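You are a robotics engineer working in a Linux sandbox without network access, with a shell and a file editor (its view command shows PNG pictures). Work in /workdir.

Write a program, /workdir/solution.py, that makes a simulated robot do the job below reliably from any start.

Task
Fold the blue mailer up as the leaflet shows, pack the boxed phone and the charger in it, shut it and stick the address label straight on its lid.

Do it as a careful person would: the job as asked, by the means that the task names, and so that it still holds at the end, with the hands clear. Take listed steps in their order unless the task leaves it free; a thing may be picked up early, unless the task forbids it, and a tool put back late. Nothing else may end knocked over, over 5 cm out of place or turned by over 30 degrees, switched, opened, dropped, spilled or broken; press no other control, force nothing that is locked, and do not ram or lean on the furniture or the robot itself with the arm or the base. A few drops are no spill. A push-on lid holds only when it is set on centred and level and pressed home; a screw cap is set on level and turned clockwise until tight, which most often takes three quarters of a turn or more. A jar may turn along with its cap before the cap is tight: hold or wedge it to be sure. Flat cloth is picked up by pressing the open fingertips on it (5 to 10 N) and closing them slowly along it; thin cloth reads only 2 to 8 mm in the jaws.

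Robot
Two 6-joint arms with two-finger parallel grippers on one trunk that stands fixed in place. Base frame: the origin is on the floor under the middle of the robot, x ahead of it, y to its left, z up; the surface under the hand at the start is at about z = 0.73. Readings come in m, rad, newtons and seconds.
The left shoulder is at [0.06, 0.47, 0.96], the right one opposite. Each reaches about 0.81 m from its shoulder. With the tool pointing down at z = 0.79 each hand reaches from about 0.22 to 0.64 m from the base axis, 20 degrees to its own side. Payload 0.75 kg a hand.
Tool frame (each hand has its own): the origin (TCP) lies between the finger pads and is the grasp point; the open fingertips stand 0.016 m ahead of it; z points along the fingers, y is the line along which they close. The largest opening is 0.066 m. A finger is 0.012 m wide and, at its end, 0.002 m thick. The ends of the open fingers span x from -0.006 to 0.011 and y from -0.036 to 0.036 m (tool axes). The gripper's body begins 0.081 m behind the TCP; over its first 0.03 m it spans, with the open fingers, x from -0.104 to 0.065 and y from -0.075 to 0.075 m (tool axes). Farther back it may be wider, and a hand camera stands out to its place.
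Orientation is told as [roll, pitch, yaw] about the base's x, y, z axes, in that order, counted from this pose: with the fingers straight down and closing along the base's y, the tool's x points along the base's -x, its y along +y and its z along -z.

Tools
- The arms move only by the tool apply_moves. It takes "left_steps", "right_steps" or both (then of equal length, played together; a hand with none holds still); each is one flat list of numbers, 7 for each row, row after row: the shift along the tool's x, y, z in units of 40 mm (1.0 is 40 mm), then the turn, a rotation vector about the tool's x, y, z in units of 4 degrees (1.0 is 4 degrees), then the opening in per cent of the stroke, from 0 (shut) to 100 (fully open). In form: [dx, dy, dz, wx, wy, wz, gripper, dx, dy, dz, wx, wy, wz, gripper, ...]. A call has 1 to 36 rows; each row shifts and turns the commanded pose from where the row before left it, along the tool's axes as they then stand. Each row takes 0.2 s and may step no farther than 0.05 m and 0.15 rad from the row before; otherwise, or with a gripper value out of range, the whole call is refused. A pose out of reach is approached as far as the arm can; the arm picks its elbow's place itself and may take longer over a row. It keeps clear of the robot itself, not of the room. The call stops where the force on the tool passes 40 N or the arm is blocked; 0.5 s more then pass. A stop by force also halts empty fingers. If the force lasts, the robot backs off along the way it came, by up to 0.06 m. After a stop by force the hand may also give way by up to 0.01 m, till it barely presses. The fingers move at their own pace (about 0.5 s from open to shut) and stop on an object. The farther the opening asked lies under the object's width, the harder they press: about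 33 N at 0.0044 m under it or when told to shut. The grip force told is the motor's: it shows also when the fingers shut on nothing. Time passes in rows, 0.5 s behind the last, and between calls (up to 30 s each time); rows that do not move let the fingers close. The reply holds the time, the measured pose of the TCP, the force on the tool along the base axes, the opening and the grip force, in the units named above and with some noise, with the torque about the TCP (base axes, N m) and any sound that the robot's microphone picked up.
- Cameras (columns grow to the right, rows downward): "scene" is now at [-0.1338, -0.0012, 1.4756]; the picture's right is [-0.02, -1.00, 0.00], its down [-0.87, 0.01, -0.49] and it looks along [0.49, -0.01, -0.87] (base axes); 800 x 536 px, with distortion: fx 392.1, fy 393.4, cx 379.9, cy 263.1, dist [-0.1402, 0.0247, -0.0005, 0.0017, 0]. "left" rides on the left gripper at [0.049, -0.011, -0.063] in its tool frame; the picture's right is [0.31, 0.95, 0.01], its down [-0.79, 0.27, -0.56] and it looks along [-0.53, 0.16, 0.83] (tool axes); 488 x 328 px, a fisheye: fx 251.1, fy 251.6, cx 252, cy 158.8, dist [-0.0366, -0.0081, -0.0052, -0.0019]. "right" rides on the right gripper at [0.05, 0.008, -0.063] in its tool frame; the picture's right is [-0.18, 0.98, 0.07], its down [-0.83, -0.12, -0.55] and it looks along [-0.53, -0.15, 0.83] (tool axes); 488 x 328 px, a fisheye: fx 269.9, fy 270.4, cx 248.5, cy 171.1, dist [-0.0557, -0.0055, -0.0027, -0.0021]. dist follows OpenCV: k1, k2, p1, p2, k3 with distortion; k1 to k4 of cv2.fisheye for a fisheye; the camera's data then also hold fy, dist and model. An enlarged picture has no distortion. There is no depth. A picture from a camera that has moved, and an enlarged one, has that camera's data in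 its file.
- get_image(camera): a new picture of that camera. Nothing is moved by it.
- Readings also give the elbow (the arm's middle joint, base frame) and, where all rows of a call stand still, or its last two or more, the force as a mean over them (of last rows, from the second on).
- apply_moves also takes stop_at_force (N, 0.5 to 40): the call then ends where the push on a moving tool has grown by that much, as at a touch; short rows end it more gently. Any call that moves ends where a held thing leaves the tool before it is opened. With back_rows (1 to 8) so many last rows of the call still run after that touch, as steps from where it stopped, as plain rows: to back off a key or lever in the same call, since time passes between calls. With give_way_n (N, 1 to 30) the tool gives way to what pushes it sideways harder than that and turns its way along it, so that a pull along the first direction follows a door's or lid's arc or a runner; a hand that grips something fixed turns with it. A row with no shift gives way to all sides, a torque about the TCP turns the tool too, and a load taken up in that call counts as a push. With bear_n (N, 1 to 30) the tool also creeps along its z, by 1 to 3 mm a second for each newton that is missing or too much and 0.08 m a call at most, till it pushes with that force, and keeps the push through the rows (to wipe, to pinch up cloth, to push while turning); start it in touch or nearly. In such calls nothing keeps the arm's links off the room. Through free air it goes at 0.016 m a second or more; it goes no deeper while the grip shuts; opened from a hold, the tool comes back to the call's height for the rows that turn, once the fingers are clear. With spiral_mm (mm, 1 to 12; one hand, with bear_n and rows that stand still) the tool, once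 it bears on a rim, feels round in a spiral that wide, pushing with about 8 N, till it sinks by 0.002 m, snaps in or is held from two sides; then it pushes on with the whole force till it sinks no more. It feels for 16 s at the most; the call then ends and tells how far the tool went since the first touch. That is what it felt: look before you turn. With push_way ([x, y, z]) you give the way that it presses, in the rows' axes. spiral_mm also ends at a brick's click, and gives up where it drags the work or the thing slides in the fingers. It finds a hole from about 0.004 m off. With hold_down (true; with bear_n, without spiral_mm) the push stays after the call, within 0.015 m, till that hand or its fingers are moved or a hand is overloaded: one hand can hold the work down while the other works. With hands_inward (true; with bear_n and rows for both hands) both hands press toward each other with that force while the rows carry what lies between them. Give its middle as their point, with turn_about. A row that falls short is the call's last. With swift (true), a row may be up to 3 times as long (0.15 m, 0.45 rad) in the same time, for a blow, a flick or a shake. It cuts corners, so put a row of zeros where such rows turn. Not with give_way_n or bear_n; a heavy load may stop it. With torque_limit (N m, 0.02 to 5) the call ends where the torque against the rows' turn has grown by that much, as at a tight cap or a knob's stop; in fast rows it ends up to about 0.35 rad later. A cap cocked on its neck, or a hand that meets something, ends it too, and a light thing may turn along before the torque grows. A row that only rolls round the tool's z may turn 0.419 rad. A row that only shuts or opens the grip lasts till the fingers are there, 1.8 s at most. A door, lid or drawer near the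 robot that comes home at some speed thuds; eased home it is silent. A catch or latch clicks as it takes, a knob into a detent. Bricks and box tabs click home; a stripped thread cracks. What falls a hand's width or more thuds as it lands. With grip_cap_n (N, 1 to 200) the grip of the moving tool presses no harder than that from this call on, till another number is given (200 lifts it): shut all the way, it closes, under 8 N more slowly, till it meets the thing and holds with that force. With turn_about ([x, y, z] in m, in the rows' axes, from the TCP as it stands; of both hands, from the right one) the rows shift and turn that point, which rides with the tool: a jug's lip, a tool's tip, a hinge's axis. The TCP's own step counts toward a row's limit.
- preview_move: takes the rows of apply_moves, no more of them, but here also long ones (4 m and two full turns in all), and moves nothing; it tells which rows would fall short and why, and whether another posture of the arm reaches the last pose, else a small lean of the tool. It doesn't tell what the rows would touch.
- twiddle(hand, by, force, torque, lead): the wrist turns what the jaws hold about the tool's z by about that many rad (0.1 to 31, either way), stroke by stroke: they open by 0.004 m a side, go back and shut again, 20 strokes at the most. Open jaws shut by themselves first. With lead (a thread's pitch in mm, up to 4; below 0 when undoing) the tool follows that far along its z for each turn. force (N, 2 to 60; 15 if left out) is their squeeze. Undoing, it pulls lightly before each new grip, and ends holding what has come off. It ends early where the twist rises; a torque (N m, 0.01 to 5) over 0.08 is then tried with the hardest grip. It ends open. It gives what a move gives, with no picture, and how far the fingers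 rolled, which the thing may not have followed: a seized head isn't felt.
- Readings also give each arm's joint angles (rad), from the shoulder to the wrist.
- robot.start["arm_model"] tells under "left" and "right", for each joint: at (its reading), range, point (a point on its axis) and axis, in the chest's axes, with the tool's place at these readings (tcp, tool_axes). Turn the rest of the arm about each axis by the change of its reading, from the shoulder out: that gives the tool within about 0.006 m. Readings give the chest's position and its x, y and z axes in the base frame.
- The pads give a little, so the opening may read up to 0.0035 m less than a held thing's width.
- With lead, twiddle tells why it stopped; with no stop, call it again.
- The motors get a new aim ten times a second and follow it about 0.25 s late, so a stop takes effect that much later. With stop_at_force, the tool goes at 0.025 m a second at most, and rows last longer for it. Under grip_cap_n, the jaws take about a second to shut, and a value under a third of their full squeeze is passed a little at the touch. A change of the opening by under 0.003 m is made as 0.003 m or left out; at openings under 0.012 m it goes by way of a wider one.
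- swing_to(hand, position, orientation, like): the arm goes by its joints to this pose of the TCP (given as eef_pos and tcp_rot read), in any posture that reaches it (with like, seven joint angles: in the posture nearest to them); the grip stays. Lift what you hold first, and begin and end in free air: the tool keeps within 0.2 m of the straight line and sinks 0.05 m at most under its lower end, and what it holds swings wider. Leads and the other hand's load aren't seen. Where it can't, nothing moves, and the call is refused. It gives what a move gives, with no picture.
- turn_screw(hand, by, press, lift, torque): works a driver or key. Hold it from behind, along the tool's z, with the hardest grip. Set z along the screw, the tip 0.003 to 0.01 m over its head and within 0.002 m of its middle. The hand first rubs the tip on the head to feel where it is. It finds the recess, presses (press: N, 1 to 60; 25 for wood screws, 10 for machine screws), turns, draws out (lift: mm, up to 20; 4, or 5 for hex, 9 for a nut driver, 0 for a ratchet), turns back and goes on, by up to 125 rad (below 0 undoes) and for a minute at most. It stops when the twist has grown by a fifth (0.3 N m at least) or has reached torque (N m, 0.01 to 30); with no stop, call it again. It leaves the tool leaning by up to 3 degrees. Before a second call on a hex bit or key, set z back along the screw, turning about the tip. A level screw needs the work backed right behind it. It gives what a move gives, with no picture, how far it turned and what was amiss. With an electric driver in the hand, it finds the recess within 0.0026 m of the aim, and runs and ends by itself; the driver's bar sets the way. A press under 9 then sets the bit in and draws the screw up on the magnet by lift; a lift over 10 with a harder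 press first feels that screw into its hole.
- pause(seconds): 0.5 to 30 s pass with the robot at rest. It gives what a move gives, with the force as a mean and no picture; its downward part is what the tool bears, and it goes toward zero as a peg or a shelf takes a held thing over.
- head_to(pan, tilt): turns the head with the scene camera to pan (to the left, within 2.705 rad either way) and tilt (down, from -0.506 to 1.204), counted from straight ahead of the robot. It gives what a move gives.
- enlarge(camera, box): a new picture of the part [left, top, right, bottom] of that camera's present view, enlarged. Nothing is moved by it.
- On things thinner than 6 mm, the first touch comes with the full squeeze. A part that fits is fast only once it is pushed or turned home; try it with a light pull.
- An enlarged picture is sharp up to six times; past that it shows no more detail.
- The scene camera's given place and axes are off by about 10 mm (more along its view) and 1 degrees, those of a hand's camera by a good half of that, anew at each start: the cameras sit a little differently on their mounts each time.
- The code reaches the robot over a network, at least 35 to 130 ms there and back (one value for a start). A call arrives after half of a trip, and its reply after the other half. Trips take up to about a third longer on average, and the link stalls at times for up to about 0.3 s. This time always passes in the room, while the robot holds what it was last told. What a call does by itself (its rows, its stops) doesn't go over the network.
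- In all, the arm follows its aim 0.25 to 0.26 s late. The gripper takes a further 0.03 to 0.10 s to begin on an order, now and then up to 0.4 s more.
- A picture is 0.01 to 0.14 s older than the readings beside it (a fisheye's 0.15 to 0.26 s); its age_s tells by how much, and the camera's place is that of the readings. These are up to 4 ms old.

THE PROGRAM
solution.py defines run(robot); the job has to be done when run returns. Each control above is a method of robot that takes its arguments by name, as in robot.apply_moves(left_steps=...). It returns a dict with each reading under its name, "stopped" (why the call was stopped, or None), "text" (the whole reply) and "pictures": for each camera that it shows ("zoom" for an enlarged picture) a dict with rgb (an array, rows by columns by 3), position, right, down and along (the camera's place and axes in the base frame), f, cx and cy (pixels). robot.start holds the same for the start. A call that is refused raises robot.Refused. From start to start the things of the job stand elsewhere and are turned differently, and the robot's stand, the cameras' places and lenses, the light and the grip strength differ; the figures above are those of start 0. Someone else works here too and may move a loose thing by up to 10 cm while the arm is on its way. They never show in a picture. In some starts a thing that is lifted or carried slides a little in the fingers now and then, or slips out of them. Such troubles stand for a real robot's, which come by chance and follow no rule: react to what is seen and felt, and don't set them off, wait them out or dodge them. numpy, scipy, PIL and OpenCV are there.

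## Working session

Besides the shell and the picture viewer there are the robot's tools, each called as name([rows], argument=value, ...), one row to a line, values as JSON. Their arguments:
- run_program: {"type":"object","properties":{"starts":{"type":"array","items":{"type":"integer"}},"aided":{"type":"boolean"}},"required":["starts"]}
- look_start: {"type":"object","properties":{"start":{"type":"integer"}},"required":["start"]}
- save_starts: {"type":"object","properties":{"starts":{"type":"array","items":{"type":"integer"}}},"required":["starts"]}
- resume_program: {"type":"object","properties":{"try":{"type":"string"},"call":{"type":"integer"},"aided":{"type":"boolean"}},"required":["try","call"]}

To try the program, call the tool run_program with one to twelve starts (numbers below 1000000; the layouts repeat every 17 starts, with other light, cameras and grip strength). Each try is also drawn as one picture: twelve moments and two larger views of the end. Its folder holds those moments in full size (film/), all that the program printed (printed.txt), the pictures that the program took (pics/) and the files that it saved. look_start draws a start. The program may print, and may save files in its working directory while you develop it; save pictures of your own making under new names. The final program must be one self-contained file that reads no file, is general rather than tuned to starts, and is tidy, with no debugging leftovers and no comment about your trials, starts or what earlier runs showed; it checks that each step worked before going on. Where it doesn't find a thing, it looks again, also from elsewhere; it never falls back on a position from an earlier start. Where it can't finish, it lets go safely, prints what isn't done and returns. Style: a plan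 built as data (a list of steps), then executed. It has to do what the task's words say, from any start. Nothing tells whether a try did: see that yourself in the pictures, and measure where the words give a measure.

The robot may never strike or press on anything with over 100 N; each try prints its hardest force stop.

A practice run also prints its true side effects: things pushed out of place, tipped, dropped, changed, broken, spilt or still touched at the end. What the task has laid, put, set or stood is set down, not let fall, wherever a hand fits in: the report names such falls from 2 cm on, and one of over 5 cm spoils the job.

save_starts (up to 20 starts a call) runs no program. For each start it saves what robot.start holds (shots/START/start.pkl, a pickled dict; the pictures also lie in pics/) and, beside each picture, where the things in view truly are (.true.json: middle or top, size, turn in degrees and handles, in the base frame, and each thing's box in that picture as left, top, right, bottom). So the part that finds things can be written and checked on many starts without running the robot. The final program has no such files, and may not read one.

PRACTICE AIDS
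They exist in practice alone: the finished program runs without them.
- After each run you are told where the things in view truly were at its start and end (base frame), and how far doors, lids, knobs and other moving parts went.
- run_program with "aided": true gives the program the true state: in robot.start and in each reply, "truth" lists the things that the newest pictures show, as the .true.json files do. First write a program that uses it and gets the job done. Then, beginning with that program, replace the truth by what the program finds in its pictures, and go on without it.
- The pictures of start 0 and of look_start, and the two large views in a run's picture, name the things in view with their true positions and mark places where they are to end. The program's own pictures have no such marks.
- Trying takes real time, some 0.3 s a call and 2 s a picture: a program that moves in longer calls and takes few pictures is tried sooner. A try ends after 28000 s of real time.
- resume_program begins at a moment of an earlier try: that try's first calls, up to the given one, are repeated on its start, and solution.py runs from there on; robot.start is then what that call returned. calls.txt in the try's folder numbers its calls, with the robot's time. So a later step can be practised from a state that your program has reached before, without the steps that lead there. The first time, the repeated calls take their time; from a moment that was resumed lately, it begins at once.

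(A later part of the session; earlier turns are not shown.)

```bash
cd /workdir && ls && wc -l src/*.py && cat build.sh && cat exp/all.py && cat brief.sh log.sh
```

```text
__pycache__
brief.sh
build.sh
cal2.py
col1.py
col2.py
col3.py
col4.py
dry.py
dryall.sh
ed
exp
fit1.py
fit2.py
fit3.py
fit4.py
fit5.py
fit6.py
fit7.py
fit8.py
geo0.py
geo1.py
last.sh
leaf.py
lib.py
log.sh
mkout.py
mont.py
old
opt.py
pics
runs
shots
show.sh
solution.py
src
start0
sub.py
t1.py
t2.py
t3.py
t4.py
t5.py
t6.py
t7.py
t8.py
tab.py
th1.py
top.py
tr.sh
tr1.py
tr2.py
tr3.py
tr4.py
tr5.py
tr6.py
tr7.py
vis.py
   206 src/a_base.py
   202 src/b_arms.py
    82 src/c_cam.py
   156 src/d_blank.py
    80 src/e_panels.py
   180 src/f_track.py
    96 src/g_things.py
   724 src/h_job.py
   198 src/i_look.py
   254 src/j_plan.py
  2178 total
#!/bin/bash
cd /workdir; cat src/*.py exp/dev.py "$@" > solution.py; python3 -m py_compile solution.py
def main(robot):
    job=Job(Body(robot)); job.prepare(PREPARATION[0]); save(job,'cal'); print('CAL call',robot.n,job.box[:3,3]*1000,np.degrees(yaw_of(job.box)))
    job.prepare(PREPARATION[1]); steps(job)
#!/bin/bash
# brief.sh RUN : troubles, repeats, stops
cd /workdir; for d in runs/$1*; do echo "== $d"; awk '/^STEP/{s=$2} /SEE/{n[s]++; m=substr($4,2)+0; if(m>0.025) print "  ["s"] "$0} !/^#/&&!/^STEP/&&!/heard: click/&&!/^CAL/{print "  ["s"] "$0} /REC.* NO/{print "  ["s"] "$0}' $d/out.txt | cut -c1-${2:-190}; done
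#!/bin/bash
# log.sh RUN from to : trace lines between calls
cd /workdir; awk -v a=$2 -v b=$3 '/^#/{n=substr($1,2)+0} n>=a&&n<=b' runs/$1/out.txt | grep -v "^#[0-9]* park |$" | cut -c1-${4:-170}
```

```bash
cd /workdir && diff <(cat old/src_111/*.py) <(cat src/*.py)
```

```text
1180c1180
<         """With the tuck flap in the hand, bring the lid and the flap to these angles."""
---
>         """Bring the lid and the tuck flap to these angles, by the place where the hand holds the flap by now."""
1181a1182
>         slip = apply(inv(self.on_flap(hand, *now).T), self.body.arms[hand].goal.T[:3, 3]) * (EX + EZ)
1182a1184
>         aims = [self.on_flap(hand, *angles, force=force) for angles in way[1:]]
1184c1186
<         self.go(hand, *[self.on_flap(hand, *angles, force=force) for angles in way[1:]], step=12)
---
>         self.go(hand, *[Aim(aim.T @ pose(p=slip), aim.force, aim.at) for aim in aims], step=12)
1213,1220c1215,1216
<     def shove(self, goal):
<         """Move the mailer between both hands, by the outside of its side walls."""
<         def tips(hand, back, y, z, force=0, frame=None):
<             return self.at(hand, (0, y, z), tilted(back, 44, 90), 50, force=(0, -force, 0), frame=frame)
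< 
<         def room(hand, back):
<             poses = [tips(hand, back, 120, z, 0, T).T for T in (self.box, goal) for z in (28, 90)]
<             return min(8, *joint_room(hand, poses))
---
>     def on_wall(self, hand, z, axes, force=0, frame=None):
>         return self.at(hand, (-32, np.interp(z, [69, 110], [86, 110]), z), axes, force=(0, 0, -force), frame=frame)
1222,1223c1218,1220
<         def both(*places):
<             return {hand: [tips(hand, back, *place) for place in places] for hand, back in leans}
---
>     def hold_wall_top(self, hand, axes):
>         self.go(hand, self.on_wall(hand, 110, axes), self.on_wall(hand, 69, axes))
>         self.bear(hand, *[self.on_wall(hand, z, axes, 11) for z in (65, 63.5, 62, 60.5)])
1225,1230c1222,1234
<         leans = [(hand, max((0, 10, 20), key=lambda back: room(hand, back))) for hand in HANDS]
<         self.park(left=90, right=90)
<         self.play(both((140, 90), (122, 28)), step=20)
<         self.play(both((99, 28), (99, 28, 5)), step=5)
<         self.carry(HANDS, goal)
<         self.play(both((99, 28), (122, 28), (140, 90)), step=10)
---
>     def shove(self, goal):
>         """Move the mailer by pressing on the tops of its side walls, beside the lid."""
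>         def room(hand, axes):
>             poses = [self.on_wall(hand, z, axes, 0, T).T for T in (self.box, goal) for z in (60, 110)]
>             return min(15, *joint_room(hand, poses))
> 
>         choices = [tilted(back, 19, 180) for back in (-8, 0, 8, 16)]
>         leans = [(hand, max(choices, key=lambda axes: room(hand, axes))) for hand in HANDS]
>         self.park(left=180, right=180)
>         for hand, axes in leans:
>             self.hold_wall_top(hand, axes)
>         self.carry(HANDS, goal, 7.5)
>         self.play({hand: [self.on_wall(hand, z, axes) for z in (64, 69, 110)] for hand, axes in leans}, step=10)
1515c1519,1520
<             place, normal = touching("left wing", {"back": 90, "left wing": angle}, (165, 122), axes)
---
>             place, normal = touching("left wing", {"back": 90, "left wing": angle},
>                                      (165, np.interp(angle, [20, 80], [117, 122])), axes)
1537,1539d1541
<         def on_wall(z, force=0):
<             return self.at("left", (-32, 89 + 0.5 * (z - 61), z), tilted(-8, 26, 180), force=(0, 0, -force))
< 
1542,1543c1544
<         self.go("left", on_wall(110), on_wall(68))
<         self.bear("left", on_wall(62, 12), on_wall(60, 12))
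---
>         self.hold_wall_top("left", tilted(-8, 26, 180))
1565a1567,1568
>         self.bend("right", 46, 78)
>         self.see("lid")
1735a1739
>         self.flap_is_in = False
1797c1801
<         known = {"flap": 0} if self.angles["flap"] == 0 else {}
---
>         known = {"flap": 0} if self.angles["flap"] == 0 else {"flap": 90} if self.flap_is_in else {}
1893,1897c1897,1901
<         if shows.mean() > 0.6 and self.angles["lid"] > 62:
<             return True
<         self.angles.update(flap=68)
<         self.see("lid")
<         return False
---
>         self.flap_is_in = shows.mean() > 0.6 and self.angles["lid"] > 62
>         if not self.flap_is_in:
>             self.angles.update(flap=68)
>             self.see("lid")
>         return self.flap_is_in
1953a1958,1960
>         pass
> 
>     def see(self, *changed):
```

```bash
cd /workdir && cat src/a_base.py src/b_arms.py
```

```text
"""Fold the blue mailer, pack the boxed phone and the charger in it, shut it and stick the label on its lid.

Poses are 4 x 4 matrices in metres. Places on the mailer are written in millimetres and degrees in its own frame:
the origin is under the middle of its floor, X points to the lid, Y to the left and Z up.
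"""
import copy
import re
from collections import namedtuple
from contextlib import suppress
from itertools import product

import cv2
import numpy as np
from scipy import ndimage
from scipy.optimize import least_squares
from scipy.spatial.transform import Rotation

HANDS = ("left", "right")
SIDE = {"left": 1.0, "right": -1.0}
OTHER = {"left": "right", "right": "left"}
DOWN = np.diag([-1.0, 1.0, -1.0])
EX, EY, EZ = np.eye(3)
TIP = 0.016
STROKE = 0.066


class Trouble(Exception):
    """A step can't go on as planned."""


# Geometry

def mm(*values):
    return np.array(values, float) / 1000


def unit(v):
    v = np.asarray(v, float)
    return v / np.linalg.norm(v)


def wrap(angle):
    return (angle + np.pi) % (2 * np.pi) - np.pi


def rotv(v):
    return cv2.Rodrigues(np.asarray(v, float))[0]


def turn(axis, degrees):
    return rotv(unit(axis) * np.radians(degrees))


def logv(R):
    return Rotation.from_matrix(R).as_rotvec()


def pose(R=np.eye(3), p=(0, 0, 0)):
    T = np.eye(4)
    T[:3, :3], T[:3, 3] = R, p
    return T


def inv(T):
    return pose(T[:3, :3].T, -T[:3, :3].T @ T[:3, 3])


def apply(T, points):
    return np.asarray(points, float) @ T[:3, :3].T + T[:3, 3]


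def twist(x):
    return pose(rotv(x[3:6]), x[:3])


def blend(A, B, s):
    return pose(A[:3, :3] @ rotv(s * logv(A[:3, :3].T @ B[:3, :3])), A[:3, 3] + s * (B[:3, 3] - A[:3, 3]))


def about(axis, angle):
    """The rotation about a unit axis, for one angle (rad) or an array of them."""
    K, angle = np.cross(np.eye(3), axis), np.asarray(angle)[..., None, None]
    return np.eye(3) + np.sin(angle) * K + (1 - np.cos(angle)) * (K @ K)


def rot_y(angle):
    return about(EY, angle)


def rot_z(angle):
    return about(EZ, angle)


def flat_pose(x, y, z, yaw):
    return pose(rot_z(yaw), (x, y, z))


def yaw_of(T):
    return np.arctan2(T[1, 0], T[0, 0])


def lean(azimuth, tilt, spin):
    """Tool axes of a hand that leans by tilt toward azimuth; spin is where its camera's side points when upright."""
    a = np.radians(azimuth)
    return turn((-np.sin(a), np.cos(a), 0), tilt) @ turn(EZ, spin + 180) @ DOWN


def tilted(back, out, spin):
    return lean(np.degrees(np.arctan2(out, back)), np.hypot(back, out), spin)


def attitude(T):
    """The hand's lean, as a level rotation vector, and its spin."""
    axis = np.cross(-EZ, T[:3, 2])
    tilt = axis / (np.linalg.norm(axis) + 1e-12) * np.arccos(np.clip(-T[2, 2], -1, 1))
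    return np.array([*tilt[:2], yaw_of(rotv(-tilt) @ T[:3, :3] @ DOWN)])


def span(start, end, step):
    """Evenly spaced values from start to end, no farther apart than step."""
    return np.linspace(start, end, 2 + int(abs(end - start) / step))


# The arms

UPPER = np.array([0.0596, 0.0, 0.3])
FORE, HAND_LENGTH = 0.3, 0.1997
LIMITS = np.array([[-3.05, 3.05], [-1.81, 1.22], [0.3, 3.1], [-3.05, 3.05], [0.2, 2.19], [-3.05, 3.05]])


def shoulder(hand):
    return np.array([0.06, 0.47 * SIDE[hand], 0.96])


def forward(hand, q):
    """Pose of the TCP, and each joint's point and axis."""
    s = SIDE[hand]
    R1 = rot_z(-s * q[0])
    R2 = R1 @ rot_y(q[1])
    R3 = R2 @ rot_y(q[2])
    R4 = R3 @ rot_z(-s * q[3])
    R5 = R4 @ rot_y(q[4])
    R6 = R5 @ rot_z(-s * q[5])
    base = shoulder(hand)
    elbow = base + R2 @ UPPER
    wrist = elbow + R3[:, 2] * FORE
    points = np.array([base, base, elbow, wrist, wrist, wrist])
    axes = np.array([-s * EZ, R1[:, 1], R1[:, 1], -s * R3[:, 2], R4[:, 1], -s * R5[:, 2]])
    return pose(R6, wrist + R6[:, 2] * HAND_LENGTH), points, axes


def inverse(hand, T):
    """Joint angles for one or many TCP poses; a pose out of reach gives a straight elbow."""
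    s = SIDE[hand]
    x, y, z = np.moveaxis(T[..., :3, 3] - T[..., :3, 2] * HAND_LENGTH - shoulder(hand), -1, 0)
    a, bend = np.linalg.norm(UPPER), np.arctan2(UPPER[0], UPPER[2])
    d = np.clip(np.sqrt(x * x + y * y + z * z), 0.02, a + FORE - 1e-6)
    azimuth = np.arctan2(y, x)
    q1 = np.arctan2(np.hypot(x, y), z) - np.arccos((a * a + d * d - FORE ** 2) / (2 * a * d)) - bend
    q2 = np.pi - np.arccos((a * a + FORE ** 2 - d * d) / (2 * a * FORE)) + bend
    M = rot_y(-q1 - q2) @ rot_z(-azimuth) @ T[..., :3, :3]
    return np.stack([-s * azimuth, q1, q2, -s * np.arctan2(M[..., 1, 2], M[..., 0, 2]),
                     np.arccos(np.clip(M[..., 2, 2], -1, 1)), -s * np.arctan2(M[..., 2, 1], -M[..., 2, 0])], -1)


def joint_room(hand, poses):
    """About how far (mm) these poses keep from the arm's full stretch, a straight wrist and the joints' ends."""
    q = inverse(hand, np.array(poses))
    return [140 * (1.17 - q[:, 1].max()), 70 * (q[:, 2].min() - 0.5), 140 * (q[:, 4].min() - 0.26),
            140 * (3.0 - np.abs(q[:, 3::2]).max())]


def read_pose(reply, hand):
    return pose(Rotation.from_euler("xyz", reply[hand + "_tcp_rot"]).as_matrix() @ DOWN, reply[hand + "_eef_pos"])


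def read_joints(reply, hand):
    return np.delete(reply[hand + "_joint angles"], 2)


def cuboid(xs, ys, zs):
    return mm(*product(xs, ys, zs))


def hand_parts(hand, opening):
    """The corners of the fingers, rail, cameras and motor, in the tool's frame."""
    y = 500 * opening
    finger = np.stack([cuboid((-28, 28), (y, y + 22), (-44,)), cuboid((-4, 8), (y, y + 2), (16,))], 1).reshape(8, 3)
    root = cuboid((-28, 28), (y, y + 22), (-81, -44))
    return np.array([finger, finger * [1, -1, 1], root, root * [1, -1, 1], cuboid((-24, 24), (-75, 75), (-105, -81)),
                     cuboid((38, 70), (-30 * SIDE[hand], 0), (-86, -58)), cuboid((-104, -35), (-22, 22), (-125, -85)),
                     cuboid((-33, 33), (-35, 35), (-220, -81))])


def arm_parts(hand, T, opening):
    """Convex solids that enclose an arm and its hand."""
    joints = forward(hand, inverse(hand, T))[1]
    chain = [joints[0], joints[2], joints[3], apply(T, mm(0, 0, -150))]
    ball = np.vstack([cuboid(*[(-36, 36)] * 3), 0.06 * np.eye(3), -0.06 * np.eye(3)])
    return [*apply(T, hand_parts(hand, opening)), *(np.vstack([a + ball, b + ball]) for a, b in zip(chain, chain[1:]))]


def wireframe(parts, count=9):
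    """Points along the edges of solids that are given by their eight corners."""
    a, b = np.array([(i, i | bit) for i in range(8) for bit in (1, 2, 4) if not i & bit]).T
    return np.linspace(parts[..., a, :], parts[..., b, :], count).reshape(-1, 3)


def gravity_load(hand, q):
    T, points, axes = forward(hand, q)
    load = np.zeros(6)
    for mass, centre, n in ((0.8, 0.4 * points[1] + 0.6 * points[2], 2), (0.9, 0.4 * points[2] + 0.6 * points[3], 3),
                            (0.8, points[3] + 0.08 * T[:3, 2], 6)):
        arm = centre - points[:n]
        load[:n] += 9.81 * mass * (arm[:, 0] * axes[:n, 1] - arm[:, 1] * axes[:n, 0])
    return load


class Aim:
    """A true pose of the TCP, and the force (base axes) that the hand is to exert at a point of the tool."""

    def __init__(self, T, force=(0, 0, 0), at=(0, 0, TIP), opening=None):
        self.T, self.force, self.at, self.opening = T, np.array(force, float), np.array(at, float), opening

    def toward(self, other, s, change):
        mixed = attitude(self.T) + s * change
        R = rotv([*mixed[:2], 0]) @ rot_z(mixed[2]) @ DOWN
        point = (1 - s) * apply(self.T, other.at) + s * apply(other.T, other.at)
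        opening = self.opening if other.opening is None else (1 - s) * self.opening + s * other.opening
        return Aim(pose(R, point - R @ other.at), (1 - s) * self.force + s * other.force, other.at, opening)


def turn_between(hand, A, B):
    """The change of attitude that leads from pose A to pose B within the range of the wrist."""
    change = attitude(B) - attitude(A)
    roll = SIDE[hand] * (inverse(hand, B)[5] - inverse(hand, A)[5])
    change[2] = roll + wrap(change[2] - roll)
    return change


class Arm:
    """What is known of one arm: its command, the errors of its encoders and camera, and its lag."""

    LAG = np.array([[0.7, -3, 0, -1.2], [-1, -9.3, 3.2, -1.4], [-2.2, -5.5, 2.3, -1],
                    [-0.8, -3.5, 6, -1.2], [-1, -5.5, -2, -2], [1, -4, 0, 0]]) / 1000
    LAG_SPREAD = np.array([[1, 1.5, 0.01, 0.01], [3, 4, 0.6, 0.5], [3, 3, 0.8, 0.6],
                           [1.5, 2, 3, 1], [1.5, 2, 3, 1], [1.5, 2, 0.01, 0.01]]) / 1000

    STIFFNESS = np.array([160.0, 190.0, 400.0, 64.0, 128.0, 20.0])

    def __init__(self, hand):
        self.hand = hand
        self.strain = np.zeros(6)
        self.offsets = np.zeros(6)
        self.mount = np.zeros(6)
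        self.way = np.zeros(6)
        self.lag = self.LAG.copy()
        self.lags_seen = []
        self.opening = STROKE
        self.command = self.goal = self.q = None
        self.adrift = True

    def lag_terms(self, q, way):
        load = gravity_load(self.hand, q)
        return np.column_stack([np.ones(6), way, load, way * np.abs(load - 0.8 * self.strain * self.STIFFNESS)])

    def learn_lag(self, reply):
        q = inverse(self.hand, read_pose(reply, self.hand))
        asked = inverse(self.hand, self.command)
        if q[4] < 0.3:
            return
        self.lags_seen.append((self.lag_terms(self.q, self.way), q - asked))
        terms, seen = (np.array(x) for x in zip(*self.lags_seen))
        for j in range(6):
            weight = (np.abs(terms[:, j, 1]) > 0.99) / 0.003
            A = np.vstack([terms[:, j] * weight[:, None], np.diag(1 / self.LAG_SPREAD[j])])
            b = np.concatenate([seen[:, j] * weight, self.LAG[j] / self.LAG_SPREAD[j]])
            self.lag[j] = np.linalg.lstsq(A, b, rcond=None)[0]

    def reaches(self, T):
        q = inverse(self.hand, T) - self.offsets
        return ((LIMITS[:, 0] < q) & (q < LIMITS[:, 1])).all()

    def command_for(self, goal):
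        """Advance to this aim and give the pose that has to be commanded for it."""
        q = inverse(self.hand, goal.T)
        _, points, axes = forward(self.hand, q)
        strain = (np.cross(apply(goal.T, goal.at) - points, goal.force) * axes).sum(1) / self.STIFFNESS
        self.way = np.clip(self.way + (q + strain - self.q - self.strain) / 0.002, -1, 1)
        self.q, self.goal, self.strain = q, goal, strain
        return forward(self.hand, q + strain - self.offsets - (self.lag_terms(q, self.way) * self.lag).sum(1))[0]


class Body:
    """Moves the hands along true poses and takes pictures with true camera poses."""

    def __init__(self, robot):
        self.robot = robot
        self.reply = robot.start
        self.arms = {hand: Arm(hand) for hand in HANDS}
        self.head_error = np.zeros(6)
        self.gains = {camera: np.ones(3) for camera in ("scene", *HANDS)}
        self.clicks = 0

    def call(self, name, **arguments):
        try:
            self.reply = getattr(self.robot, name)(**arguments)
        except self.robot.Refused as refusal:
            for hand in HANDS:
                self.resync(hand)
            raise Trouble(str(refusal)) from refusal
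        self.clicks += "click" in (self.reply.get("heard") or "")
        return self.reply

    def joints(self, hand):
        coarse = read_joints(self.reply, hand)
        fine = inverse(hand, read_pose(self.reply, hand))
        return fine if np.abs(fine - coarse).max() < 0.01 else coarse

    def where(self, hand):
        return forward(hand, self.joints(hand) + self.arms[hand].offsets)[0]

    def resync(self, hand):
        """Take up a hand's state after a stop; its command is known only roughly until its next swing."""
        arm = self.arms[hand]
        arm.q, arm.way, arm.strain = self.joints(hand) + arm.offsets, np.zeros(6), np.zeros(6)
        arm.command, arm.adrift = arm.command_for(Aim(self.where(hand))), True

    def swing(self, hand, T):
        arm = self.arms[hand]
        arm.q = self.joints(hand) + arm.offsets
        arm.command, arm.adrift = arm.command_for(Aim(T)), False
        self.call("swing_to", hand=hand, position=arm.command[:3, 3].tolist(), like=np.insert(arm.q, 2, 0).tolist(),
                  orientation=Rotation.from_matrix(arm.command[:3, :3] @ DOWN).as_euler("xyz").tolist())

    def waypoints(self, paths, step, rest):
        """The aims of all moving hands for each row."""
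        starts = [Aim(a.goal.T, a.goal.force, opening=a.opening) for a in map(self.arms.get, paths)]
        for i in range(max(map(len, paths.values())) + rest):
            ends = [path[min(i, len(path) - 1)] for path in paths.values()]
            turns = [turn_between(hand, A.T, B.T) for hand, A, B in zip(paths, starts, ends)]
            n = 1 + int(max(max(np.linalg.norm(apply(B.T, B.at) - apply(A.T, B.at)) / step,
                                np.linalg.norm(change) / min(0.135, 0.03 + 8 * step),
                                np.linalg.norm(B.force - A.force) / 6) for A, B, change in zip(starts, ends, turns)))
            paces = np.array([0.5] + [1] * (n - 1) + [0.5, 0.2] if n > 1 and step > 0.01 else [1] * n)
            for s in np.cumsum(paces) / paces.sum():
                aims = [A.toward(B, s, change) for A, B, change in zip(starts, ends, turns)]
                yield aims
            starts = aims

    def move(self, paths, step=0.03, grip=None, rest=0, carrying=False, **options):
        """Follow the aims of one or both hands."""
        arms = [self.arms[hand] for hand in paths]
        for hand, opening in (grip or {}).items():
            self.arms[hand].opening = opening
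        todo = list(self.waypoints(paths, step, rest))
        for aims in todo:
            for hand, aim in zip(paths, aims):
                if not self.arms[hand].reaches(aim.T):
                    raise Trouble(f"the {hand} hand can't reach {np.round(aim.T[:3, 3], 3)}")
        while todo:
            rows, counts = {arm.hand + "_steps": [] for arm in arms}, []
            for count, aims in enumerate(todo, 1):
                old = [arm.command for arm in arms]
                new = [arm.command_for(aim) for arm, aim in zip(arms, aims)]
                parts = 1 + int(max(max(np.linalg.norm(B[:3, 3] - A[:3, 3]) / 0.049,
                                        np.linalg.norm(logv(A[:3, :3].T @ B[:3, :3])) / 0.149)
                                    for A, B in zip(old, new)))
                for arm, aim, A, B in zip(arms, aims, old, new):
                    arm.opening = np.clip(aim.opening, 0, STROKE)
                    for part in range(1, parts + 1):
                        D = inv(arm.command) @ blend(A, B, part / parts)
                        arm.command = blend(A, B, part / parts)
                        rows[arm.hand + "_steps"] += [*D[:3, 3] / 0.04, *np.degrees(logv(D[:3, :3])) / 4,
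                                                      100 * arm.opening / STROKE]
                counts += [count] * parts
                if len(counts) > 33:
                    break
            reply = self.call("apply_moves", **rows, **options)
            stopped = reply["stopped"] or "a hand fell short of its aim" * ("out of reach" in reply["text"])
            if stopped:
                for hand in HANDS:
                    self.resync(hand)
                if carrying or "held thing left" not in stopped:
                    raise Trouble(stopped.split(";")[0])
                row = re.search(r"row (\d+)", stopped)
                counts = counts[:int(row[1])] if row else counts
            todo = todo[counts[-1]:]

    def look(self, camera, box=None):
        if box is None:
            view = View(self.robot.get_image(camera=camera)["pictures"][camera])
        else:
            view = View(self.robot.enlarge(camera=camera, box=[int(v) for v in box])["pictures"]["zoom"])
        view.rgb *= self.gains[camera]
        view.camera, view.told = camera, view.T
        if camera in HANDS:
            view.q, view.told = self.joints(camera), inv(read_pose(self.reply, camera)) @ view.T
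        view.T = self.camera_pose(view)
        view.hidden = cover(view, [part for hand in HANDS if camera == "scene"
                                   for part in arm_parts(hand, self.where(hand), self.reply[hand + "_grip_width"])])
        return view

    def camera_pose(self, view):
        if view.camera == "scene":
            return view.told @ twist(self.head_error)
        arm = self.arms[view.camera]
        return forward(view.camera, view.q + arm.offsets)[0] @ view.told @ twist(arm.mount)
```

```bash
cd /workdir && sed -n 1,380p src/h_job.py
```

```text
# The job

MIRROR = np.diag([1.0, -1.0, 1.0, 1.0])
LID_TOP = 60.5
NEAREST = 0.285


class Hands:
    """Simple moves at the mailer. They are written for the left hand and mirrored for the right one."""

    def __init__(self, body):
        self.body = body
        self.box = None
        self.angles = {name: 0.0 for name in PANELS}
        self.things = {}
        self.grips = {}
        self.spins = {hand: 150 for hand in HANDS}

    def at(self, hand, tip, axes, opening=0, finger=0, force=(0, 0, 0), on=np.eye(4), frame=None):
        """An aim for one fingertip (finger is 1 or -1), or for the middle between the two."""
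        frame = self.box if frame is None else frame
        point = mm(2, finger * opening / 2, 16)
        T, force = on @ pose(axes, mm(*tip) - axes @ point), np.array(force, float)
        if hand == "right":
            T, point, force = MIRROR @ T @ MIRROR, point * [1, -1, 1], force * [1, -1, 1]
        return Aim(frame @ T, frame[:3, :3] @ force, point, opening / 1000)

    def play(self, paths, step=30, **options):
        self.body.move(paths, step=step / 1000, **options)

    def go(self, hand, *aims, **options):
        self.play({hand: aims}, **options)

    def wait(self, seconds):
        self.body.call("pause", seconds=seconds)

    def gripped(self, hand, what, low=1, high=4):
        width = 1000 * self.body.reply[hand + "_grip_width"]
        if not low <= width <= high:
            raise Trouble(f"the {hand} hand has no hold on the {what}")
        return width

    def clicked(self, since):
        return self.body.clicks > since

    def miss(self, hand):
        goal = self.body.arms[hand].goal
        return apply(self.body.where(hand), goal.at) - apply(goal.T, goal.at)

    def let_go(self, hand, way=(0, 0, 60)):
        T = self.body.arms[hand].goal.T
        self.go(hand, Aim(T), Aim(pose(p=self.box[:3, :3] @ (mm(*way) * [1, SIDE[hand], 1])) @ T), step=20)

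    def release(self, hand, opening=20, up=0):
        """Unload the hand, open it and draw it back along its fingers."""
        T = self.body.arms[hand].goal.T
        self.grips.pop(hand, None)
        self.go(hand, Aim(T), Aim(T, opening=opening / 1000), rest=2, step=5, grip_cap_n=200)
        self.go(hand, Aim(pose(p=mm(0, 0, up)) @ T @ pose(p=mm(0, 0, -70))), step=20)

    def rest_aim(self, hand):
        return self.at(hand, (-20, 215, 135), lean(80, 15, np.clip(self.spins[hand], 35, 225)), 20)

    def park(self, **spins):
        """Bring the named hands to rest beside the mailer, then give them these spins."""
        for hand in spins.keys() & self.grips.keys():
            self.release(hand)
        paths = {hand: [self.rest_aim(hand)] for hand in spins}
        self.spins.update(spins)
        paths = {hand: path + [self.rest_aim(hand)] for hand, path in paths.items()
                 if not np.allclose(self.rest_aim(hand).T, self.body.arms[hand].goal.T, atol=0.03)}
        if paths:
            self.play(paths)
        for arm in self.body.arms.values():
            arm.adrift |= any(np.linalg.norm(self.miss(hand)) > 0.0045 for hand in spins)
        for hand in spins:
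            if self.body.arms[hand].adrift:
                self.body.swing(hand, self.rest_aim(hand).T)

    def park_free_hands(self):
        self.park(**{hand: self.spins[hand] for hand in HANDS if hand not in self.grips})

    def bear(self, hand, *aims):
        """Go through ever deeper aims till the hand presses as hard as they ask."""
        for aim in aims:
            self.go(hand, aim, step=4)
            if self.body.reply[hand + "_force"][2] > 2 - aim.force[2]:
                break

    def hold_down(self, hand, x, y, axes, force=20):
        def tips(z, force=0):
            return self.at(hand, (x, y, z), axes, force=(0, 0, -force))

        self.go(hand, tips(75), tips(9))
        self.bear(hand, *[tips(z, force) for z in (5.5, 4, 2)])

    def hold_front(self, hand):
        def jaws(z, opening, force=0):
            return self.at(hand, (-52, 45 + 0.33 * z, z), lean(90, 18, 270), opening, force=(0, 0, -force))

        self.park(**{hand: 240})
        self.go(hand, jaws(85, 40), jaws(22, 26), step=20)
        self.go(hand, jaws(22, 8), jaws(22, 0), jaws(22, 0), jaws(22, 0), jaws(22, 0, 14), step=5)
        self.grips[hand] = "front"
        self.gripped(hand, "front wall")

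    def on_side(self, hand, z, opening=0, force=0, roll=0):
        return self.at(hand, (-5 - 0.16 * z, 90, z), tilted(-12.5, roll, 180), opening, force=(0, 0, -force))

    def hold_side(self, hand):
        """Hold the mailer by its finished side wall, else by the two ears."""
        if self.grips.get(hand) == "side":
            return
        if self.angles[hand + " inner"] > 170:
            self.park(**{hand: 180})
            self.go(hand, self.on_side(hand, 85, 30), self.on_side(hand, 20, 26), step=20)
            self.go(hand, *[self.on_side(hand, 20)] * 4, self.on_side(hand, 20, 0, 10))
            self.gripped(hand, "side wall", 6, 11)
        else:
            self.clamp_ears(hand)
        self.grips[hand] = "side"

    def on_ears(self, hand, z, opening, force=0):
        return self.at(hand, (11 - 0.1 * z, 89.5, z), tilted(-26, 0, 0), opening, force=(0, 0, -force))

    def clamp_ears(self, hand):
        """Stand on the floor astride the ears, and shut on them while the other hand keeps the back wall upright."""
        other, lid = OTHER[hand], self.angles["lid"]
        self.park(left=0, right=0)
        self.go(hand, self.on_ears(hand, 85, 40), self.on_ears(hand, 10, 40), step=20)
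        self.go(hand, self.on_ears(hand, 4, 40, 12), step=4)
        self.pinch_wing(other, 35)
        way = span(self.angles["back"], 88, 12)
        self.go(other, *[self.on_wing(other, -lid / 4.5, back, lid + 2, 35) for back in way], step=8)
        self.angles.update(back=88)
        self.go(hand, *[self.on_ears(hand, 8, opening) for opening in (40, 20, 8, 8, 8)],
                self.on_ears(hand, 4, 8, 12), step=4)
        self.go(hand, self.on_ears(hand, 4, 0, 12), rest=3)
        self.gripped(hand, "ears")

    def on_wing(self, hand, wing, back, lid, rise=0):
        return self.at(hand, (176, 110, 1.5), turn(EZ, -rise) @ lean(90, 90, 0),
                       on=panel_pose("left wing", {"left wing": wing, "back": back, "lid": lid}))

    def pinch_wing(self, hand, rise=0):
        """Take the lid's wing from the side; near the table the hand comes from above to keep its rail clear."""
        back, lid, wing = self.angles["back"], self.angles["lid"], self.angles[hand + " wing"]
        slope = np.interp(back + lid, [15, 36, 60, 75], [40, 25, 10, 0])
        place = spot("left wing", {"back": back, "lid": lid, "left wing": wing}, (176, 108, 1.5))[0]
        axes = panel_pose("left wing", {"back": back, "lid": lid, "left wing": slope})[:3, :3]
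        axes = axes @ turn(EZ, -rise) @ lean(90, 90, 0)
        self.go(hand, self.at(hand, (90, 200, 125), lean(65, 25, 15), 44),
                self.at(hand, place - 55 * axes[:, 2], axes, 44))
        self.go(hand, self.at(hand, place, axes, 44), step=15)
        self.go(hand, self.on_wing(hand, slope, back, lid, rise), rest=3, step=3)
        self.grips[hand] = "wing"
        self.gripped(hand, "wing")

    def on_flap(self, hand, lid, flap, opening=0, off=0, force=0):
        return self.at(hand, (242.5 + 0.14 * off, 57 + off, 1.5), turn(EZ, -8) @ lean(90, 90, 0), opening,
                       force=(0, 0, -force), on=panel_pose("flap", {"back": 90, "lid": lid, "flap": flap}))

    def hold_flap(self, hand):
        if self.grips.get(hand) == "flap":
            return
        now = self.angles["lid"], self.angles["flap"]
        opening = 18 if self.angles[hand + " wing"] > 45 else 36
        self.park(**{hand: 240 - 0.8 * now[1]})
        self.go(hand, self.at(hand, (30, 185, 180), lean(75, 50, self.spins[hand]), opening),
                self.on_flap(hand, *now, opening, 55), self.on_flap(hand, *now, opening), step=20)
        self.go(hand, self.on_flap(hand, *now), rest=3)
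        self.grips[hand] = "flap"
        self.gripped(hand, "tuck flap")

    def bend(self, hand, lid, flap, force=0):
        """Bring the lid and the tuck flap to these angles, by the place where the hand holds the flap by now."""
        now = np.array([self.angles["lid"], self.angles["flap"]])
        slip = apply(inv(self.on_flap(hand, *now).T), self.body.arms[hand].goal.T[:3, 3]) * (EX + EZ)
        way = np.linspace(now, (lid, flap), 2 + int(np.abs(now - (lid, flap)).max() / 20))
        aims = [self.on_flap(hand, *angles, force=force) for angles in way[1:]]
        self.angles.update(lid=lid, flap=flap)
        self.go(hand, *[Aim(aim.T @ pose(p=slip), aim.force, aim.at) for aim in aims], step=12)

    def carry(self, hands, goal, pull=0):
        """Take the mailer, as these hands hold it, along the table."""
        paths = {}
        for hand in hands:
            aim = self.body.arms[hand].goal
            T = goal @ inv(self.box) @ aim.T
            force = aim.force + pull * unit(T[:3, 3] - aim.T[:3, 3])
            paths[hand] = [Aim(aim.T, force, aim.at), Aim(T, force, aim.at), Aim(T, aim.force, aim.at)]
        self.play(paths, step=8)
        self.box = goal

    def drag(self, goal):
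        """Move the blank by pressing on its two flat sides; a hand that is short of reach leans outward."""
        def tips(hand, out, z, force=0, frame=None):
            x, back = (40, 12) if self.angles["back"] < 15 else (20, 0)
            return self.at(hand, (x, 123, z), tilted(back, out, 90), force=(0, 0, -force), frame=frame)

        def room(hand, out):
            return min(8, *joint_room(hand, [tips(hand, out, z, 0, T).T for T in (self.box, goal) for z in (0, 80)]))

        leans = [(hand, max((6, 14, 22, 30), key=lambda out: room(hand, out))) for hand in HANDS]
        self.park(left=90, right=90)
        self.play({hand: [tips(hand, out, 80), tips(hand, out, 9)] for hand, out in leans})
        self.play({hand: [tips(hand, out, 3), tips(hand, out, 2, 10)] for hand, out in leans}, step=4)
        self.carry(HANDS, goal, 7.5)
        self.play({hand: [tips(hand, out, 3), tips(hand, out, 80)] for hand, out in leans}, step=20)

    def on_wall(self, hand, z, axes, force=0, frame=None):
        return self.at(hand, (-32, np.interp(z, [69, 110], [86, 110]), z), axes, force=(0, 0, -force), frame=frame)

    def hold_wall_top(self, hand, axes):
        self.go(hand, self.on_wall(hand, 110, axes), self.on_wall(hand, 69, axes))
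        self.bear(hand, *[self.on_wall(hand, z, axes, 11) for z in (65, 63.5, 62, 60.5)])

    def shove(self, goal):
        """Move the mailer by pressing on the tops of its side walls, beside the lid."""
        def room(hand, axes):
            poses = [self.on_wall(hand, z, axes, 0, T).T for T in (self.box, goal) for z in (60, 110)]
            return min(15, *joint_room(hand, poses))

        choices = [tilted(back, 19, 180) for back in (-8, 0, 8, 16)]
        leans = [(hand, max(choices, key=lambda axes: room(hand, axes))) for hand in HANDS]
        self.park(left=180, right=180)
        for hand, axes in leans:
            self.hold_wall_top(hand, axes)
        self.carry(HANDS, goal, 7.5)
        self.play({hand: [self.on_wall(hand, z, axes) for z in (64, 69, 110)] for hand, axes in leans}, step=10)

    def move_mailer(self, goal):
        if self.angles["flap"] > 45:
            self.shove(goal)
        elif self.angles["right inner"] > 170:
            self.park(left=self.spins["left"])
            self.hold_side("right")
            self.carry(["right"], goal)
        elif self.angles["front"] > 70:
            self.park(right=self.spins["right"])
            self.hold_front("left")
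            self.carry(["left"], goal)
            self.release("left", 24)
        else:
            self.drag(goal)


class Folder(Hands):
    """The folds. Card springs back by about half, so each one is bent well past square and held there."""

    # For each angle of an ear: the hand's lean backward and outward, its spin and its opening.
    EAR_HAND = {"back": np.array([(0, -2, 26, 265, 62), (20, -4, 26, 262, 57), (40, -5, 24, 255, 50),
                                  (60, -7, 20, 250, 38), (80, -14, 13, 246, 22), (100, -17, 8, 240, 8),
                                  (120, -21, 3, 238, 0), (140, -25, 2, 236, 0), (160, -29, 2, 238, 0)]),
                "front": np.array([(0, -3, 12, 240, 0), (90, -11, 10, 240, 0), (160, -3, 12, 240, 0)])}

    # Astride the ridge of a half rolled wall: the hand's lean outward, its height, its opening and its push.
    RIDGE_HAND = ((50, 58, 15, 0), (50, 52, 15, 0), (50, 49, 15, 20), (35, 46, 15, 20), (35, 46, 15, 0),
                  (35, 46, 24, 0), (25, 35, 24, 0), (12, 20, 20, 0))

    def prise_wing(self):
        """Pin the lid beside the wing's crease with one finger, and tip the wing's edge up with the other."""
        def jaws(angle, z, force=0, width=66, opening=None):
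            aim = self.at("left", (166, 70.8, z), turn(EX, angle) @ lean(180, 30, 0), width, 1, (0, 0, -force))
            aim.opening = (width if opening is None else opening) / 1000
            return aim

        self.park(left=0, right=240)
        self.go("left", self.at("left", (120, 140, 100), lean(180, 15, 0), 20))
        self.go("left", jaws(-3, 70), jaws(-3, 11), grip={"left": STROKE})
        self.go("left", jaws(-3, 5), jaws(-3, 4, 14), step=4)
        self.go("left", *[jaws(angle, 3, 15, 57, 54) for angle in (-3, -3, -3, *span(-3, 1, 0.3))],
                grip={"left": 0.054}, grip_cap_n=9)
        self.go("left", *[jaws(angle, 3, 15, 58, 0) for angle in (1, 25)], grip={"left": 0}, step=5, grip_cap_n=13)
        width = self.gripped("left", "card's edge", 42, 64)
        self.go("left", jaws(7, 3, 6, width, 0), step=5)  # A leaning fingertip would jam in the crease.
        self.go("left", jaws(7, 3), jaws(7, 4), jaws(4, 8), jaws(0, 20), grip={"left": STROKE}, step=6, grip_cap_n=200)
        self.go("left", jaws(0, 70))

    def raise_back(self):
        """Scoop up the lifted wing and swing the lid and the back wall up by it."""
        def scoop(y, z, opening=36):
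            return self.at("left", (176, y, z), lean(90, 45, 0), opening, -1)

        self.park(left=0, right=240)
        self.hold_down("right", -10, 55, lean(90, 15, 250))
        if self.angles["back"] > 12:
            self.pinch_wing("left")
        else:
            self.go("left", scoop(150, 60), scoop(142, 9))
            self.go("left", scoop(136, 3), scoop(120, 3), step=8)
            self.go("left", scoop(104, 16, 30), self.on_wing("left", 40, 0, 0), step=6, rest=3)
            self.gripped("left", "wing")
        self.swing_back(75, 6)
        self.let_go("right", (-20, 30, 60))
        self.park(right=240)
        self.swing_back(116, 6)
        self.wait(4)
        self.swing_back(58, 0)
        self.release("left", 40)

    def swing_back(self, back, lid):
        way = span(self.angles["back"], back, 15)[1:]
        wings = np.interp(way, [15, 30, 45, 75, 90, 142], [40, 35, 20, 0, 0, -18])
        self.angles.update({"back": back, "left wing": wings[-1]})
        self.go("left", *[self.on_wing("left", wing, angle, lid) for wing, angle in zip(wings, way)], step=12)

    def crease_front(self):
        """Hold the front wall down and tip the mailer over it by the wing."""
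        def tipped(angle):
            R = turn(EY, -angle)
            T = self.box @ pose(R, crease - R @ crease) @ inv(self.box)
            return Aim(T @ self.on_wing("left", max(0, 15 - angle / 2), back - angle / 4, lid).T)

        crease, back, lid = PANELS["front"][1], self.angles["back"], self.angles["lid"]
        self.park(left=0, right=240)
        self.hold_down("right", -74, 25, lean(90, 22, 255))
        self.pinch_wing("left")
        self.go("left", *map(tipped, (15, 30, 44)), step=12, rest=15)
        self.go("left", *map(tipped, (30, 14)), step=12)
        self.let_go("right", (0, 30, 70))
        self.go("left", tipped(0), step=12)
        self.release("left", 40)

    def fold_front(self):
        def finger(angle, push=1):
            axes = turn(EY, -3) @ lean(90, np.interp(angle, [30, 100], [10, 25]), 270)
            place, normal = spot("front", {"front": angle}, (-110 if angle < 90 and push else -95, 42, 0))
            force = 8 * normal
            if angle < 90 and push:
                place, force = place - 15 * EZ, 6 * normal + [3 * normal[2], 0, -2 * normal[0] * normal[2]]
            return self.at("left", place, axes, np.interp(angle, [35, 95], [66, 30]) if push else 30, 1, push * force)

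        start = self.angles["front"]
        x, y, z = spot("front", self.angles, (-110, 42, 0))[0]
        upright = turn(EY, -3) @ lean(90, 10, 270)
        self.park(left=240, right=240)
        self.hold_down("right", 35, 12, lean(90, 30, 270))
        self.go("left", self.at("left", (x - 6, y, z + 50), upright, 66, 1),
                self.at("left", (x - 6, y, z + 12), upright, 66, 1))
        self.go("left", self.at("left", (x - 5, y, max(3, z - 15)), upright, 66, 1), step=10)
        self.angles["front"] = 140
        self.go("left", *map(finger, span(max(20, start), 144, 14)), step=6)
        self.wait(14)
        self.angles["front"] = 85
        self.go("left", *[finger(angle, 0) for angle in (125, 105, 85, 75)], step=10)
        self.let_go("left", (0, 30, 60))
        self.let_go("right", (0, 35, 70))

    def fold_back(self):
        self.park(left=0, right=240)
        self.hold_down("right", -22, 55, lean(90, 15, 250))
        self.pinch_wing("left")
        self.swing_back(83, 6)
        self.let_go("right", (-10, 30, 80))
        self.park(right=240)
        self.swing_back(146, 8)
        self.wait(18)
        self.swing_back(86, 2)
        self.release("left", 40, 25)

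    def fold_ear(self, hand, wall, peak):
        def finger(angle, force=3, off=0, up=0):
            *attitude, opening = (np.interp(angle, table[:, 0], column) for column in table.T[1:])
            axes = tilted(*attitude)
            outer = np.sign(axes[0, 1])
            place, normal = touching(ear, {wall: self.angles[wall], ear: angle},
                                     (88 if wall == "back" else -88, np.interp(angle, [20, 60], [127, 124])),
                                     axes, [outer] if opening > 1 else [-1, 1])
            return self.at(hand, place - off * normal - up * axes[:, 2], axes, opening, outer, force * normal)

        ear, table, start = f"left {wall} ear", self.EAR_HAND[wall], self.angles[f"{hand} {wall} ear"]
        self.go(hand, finger(start, 0, 10, 50), finger(start, 0, 10), step=20)
        self.go(hand, *map(finger, span(start + 15, peak, 20)), step=8)
        self.wait(5)
        self.angles[f"{hand} {wall} ear"] = 90
        self.go(hand, finger(145, 0), finger(120, 0), finger(98, 0), finger(98, 0, 8, 45), step=12)
        self.park(**{hand: 240})
```

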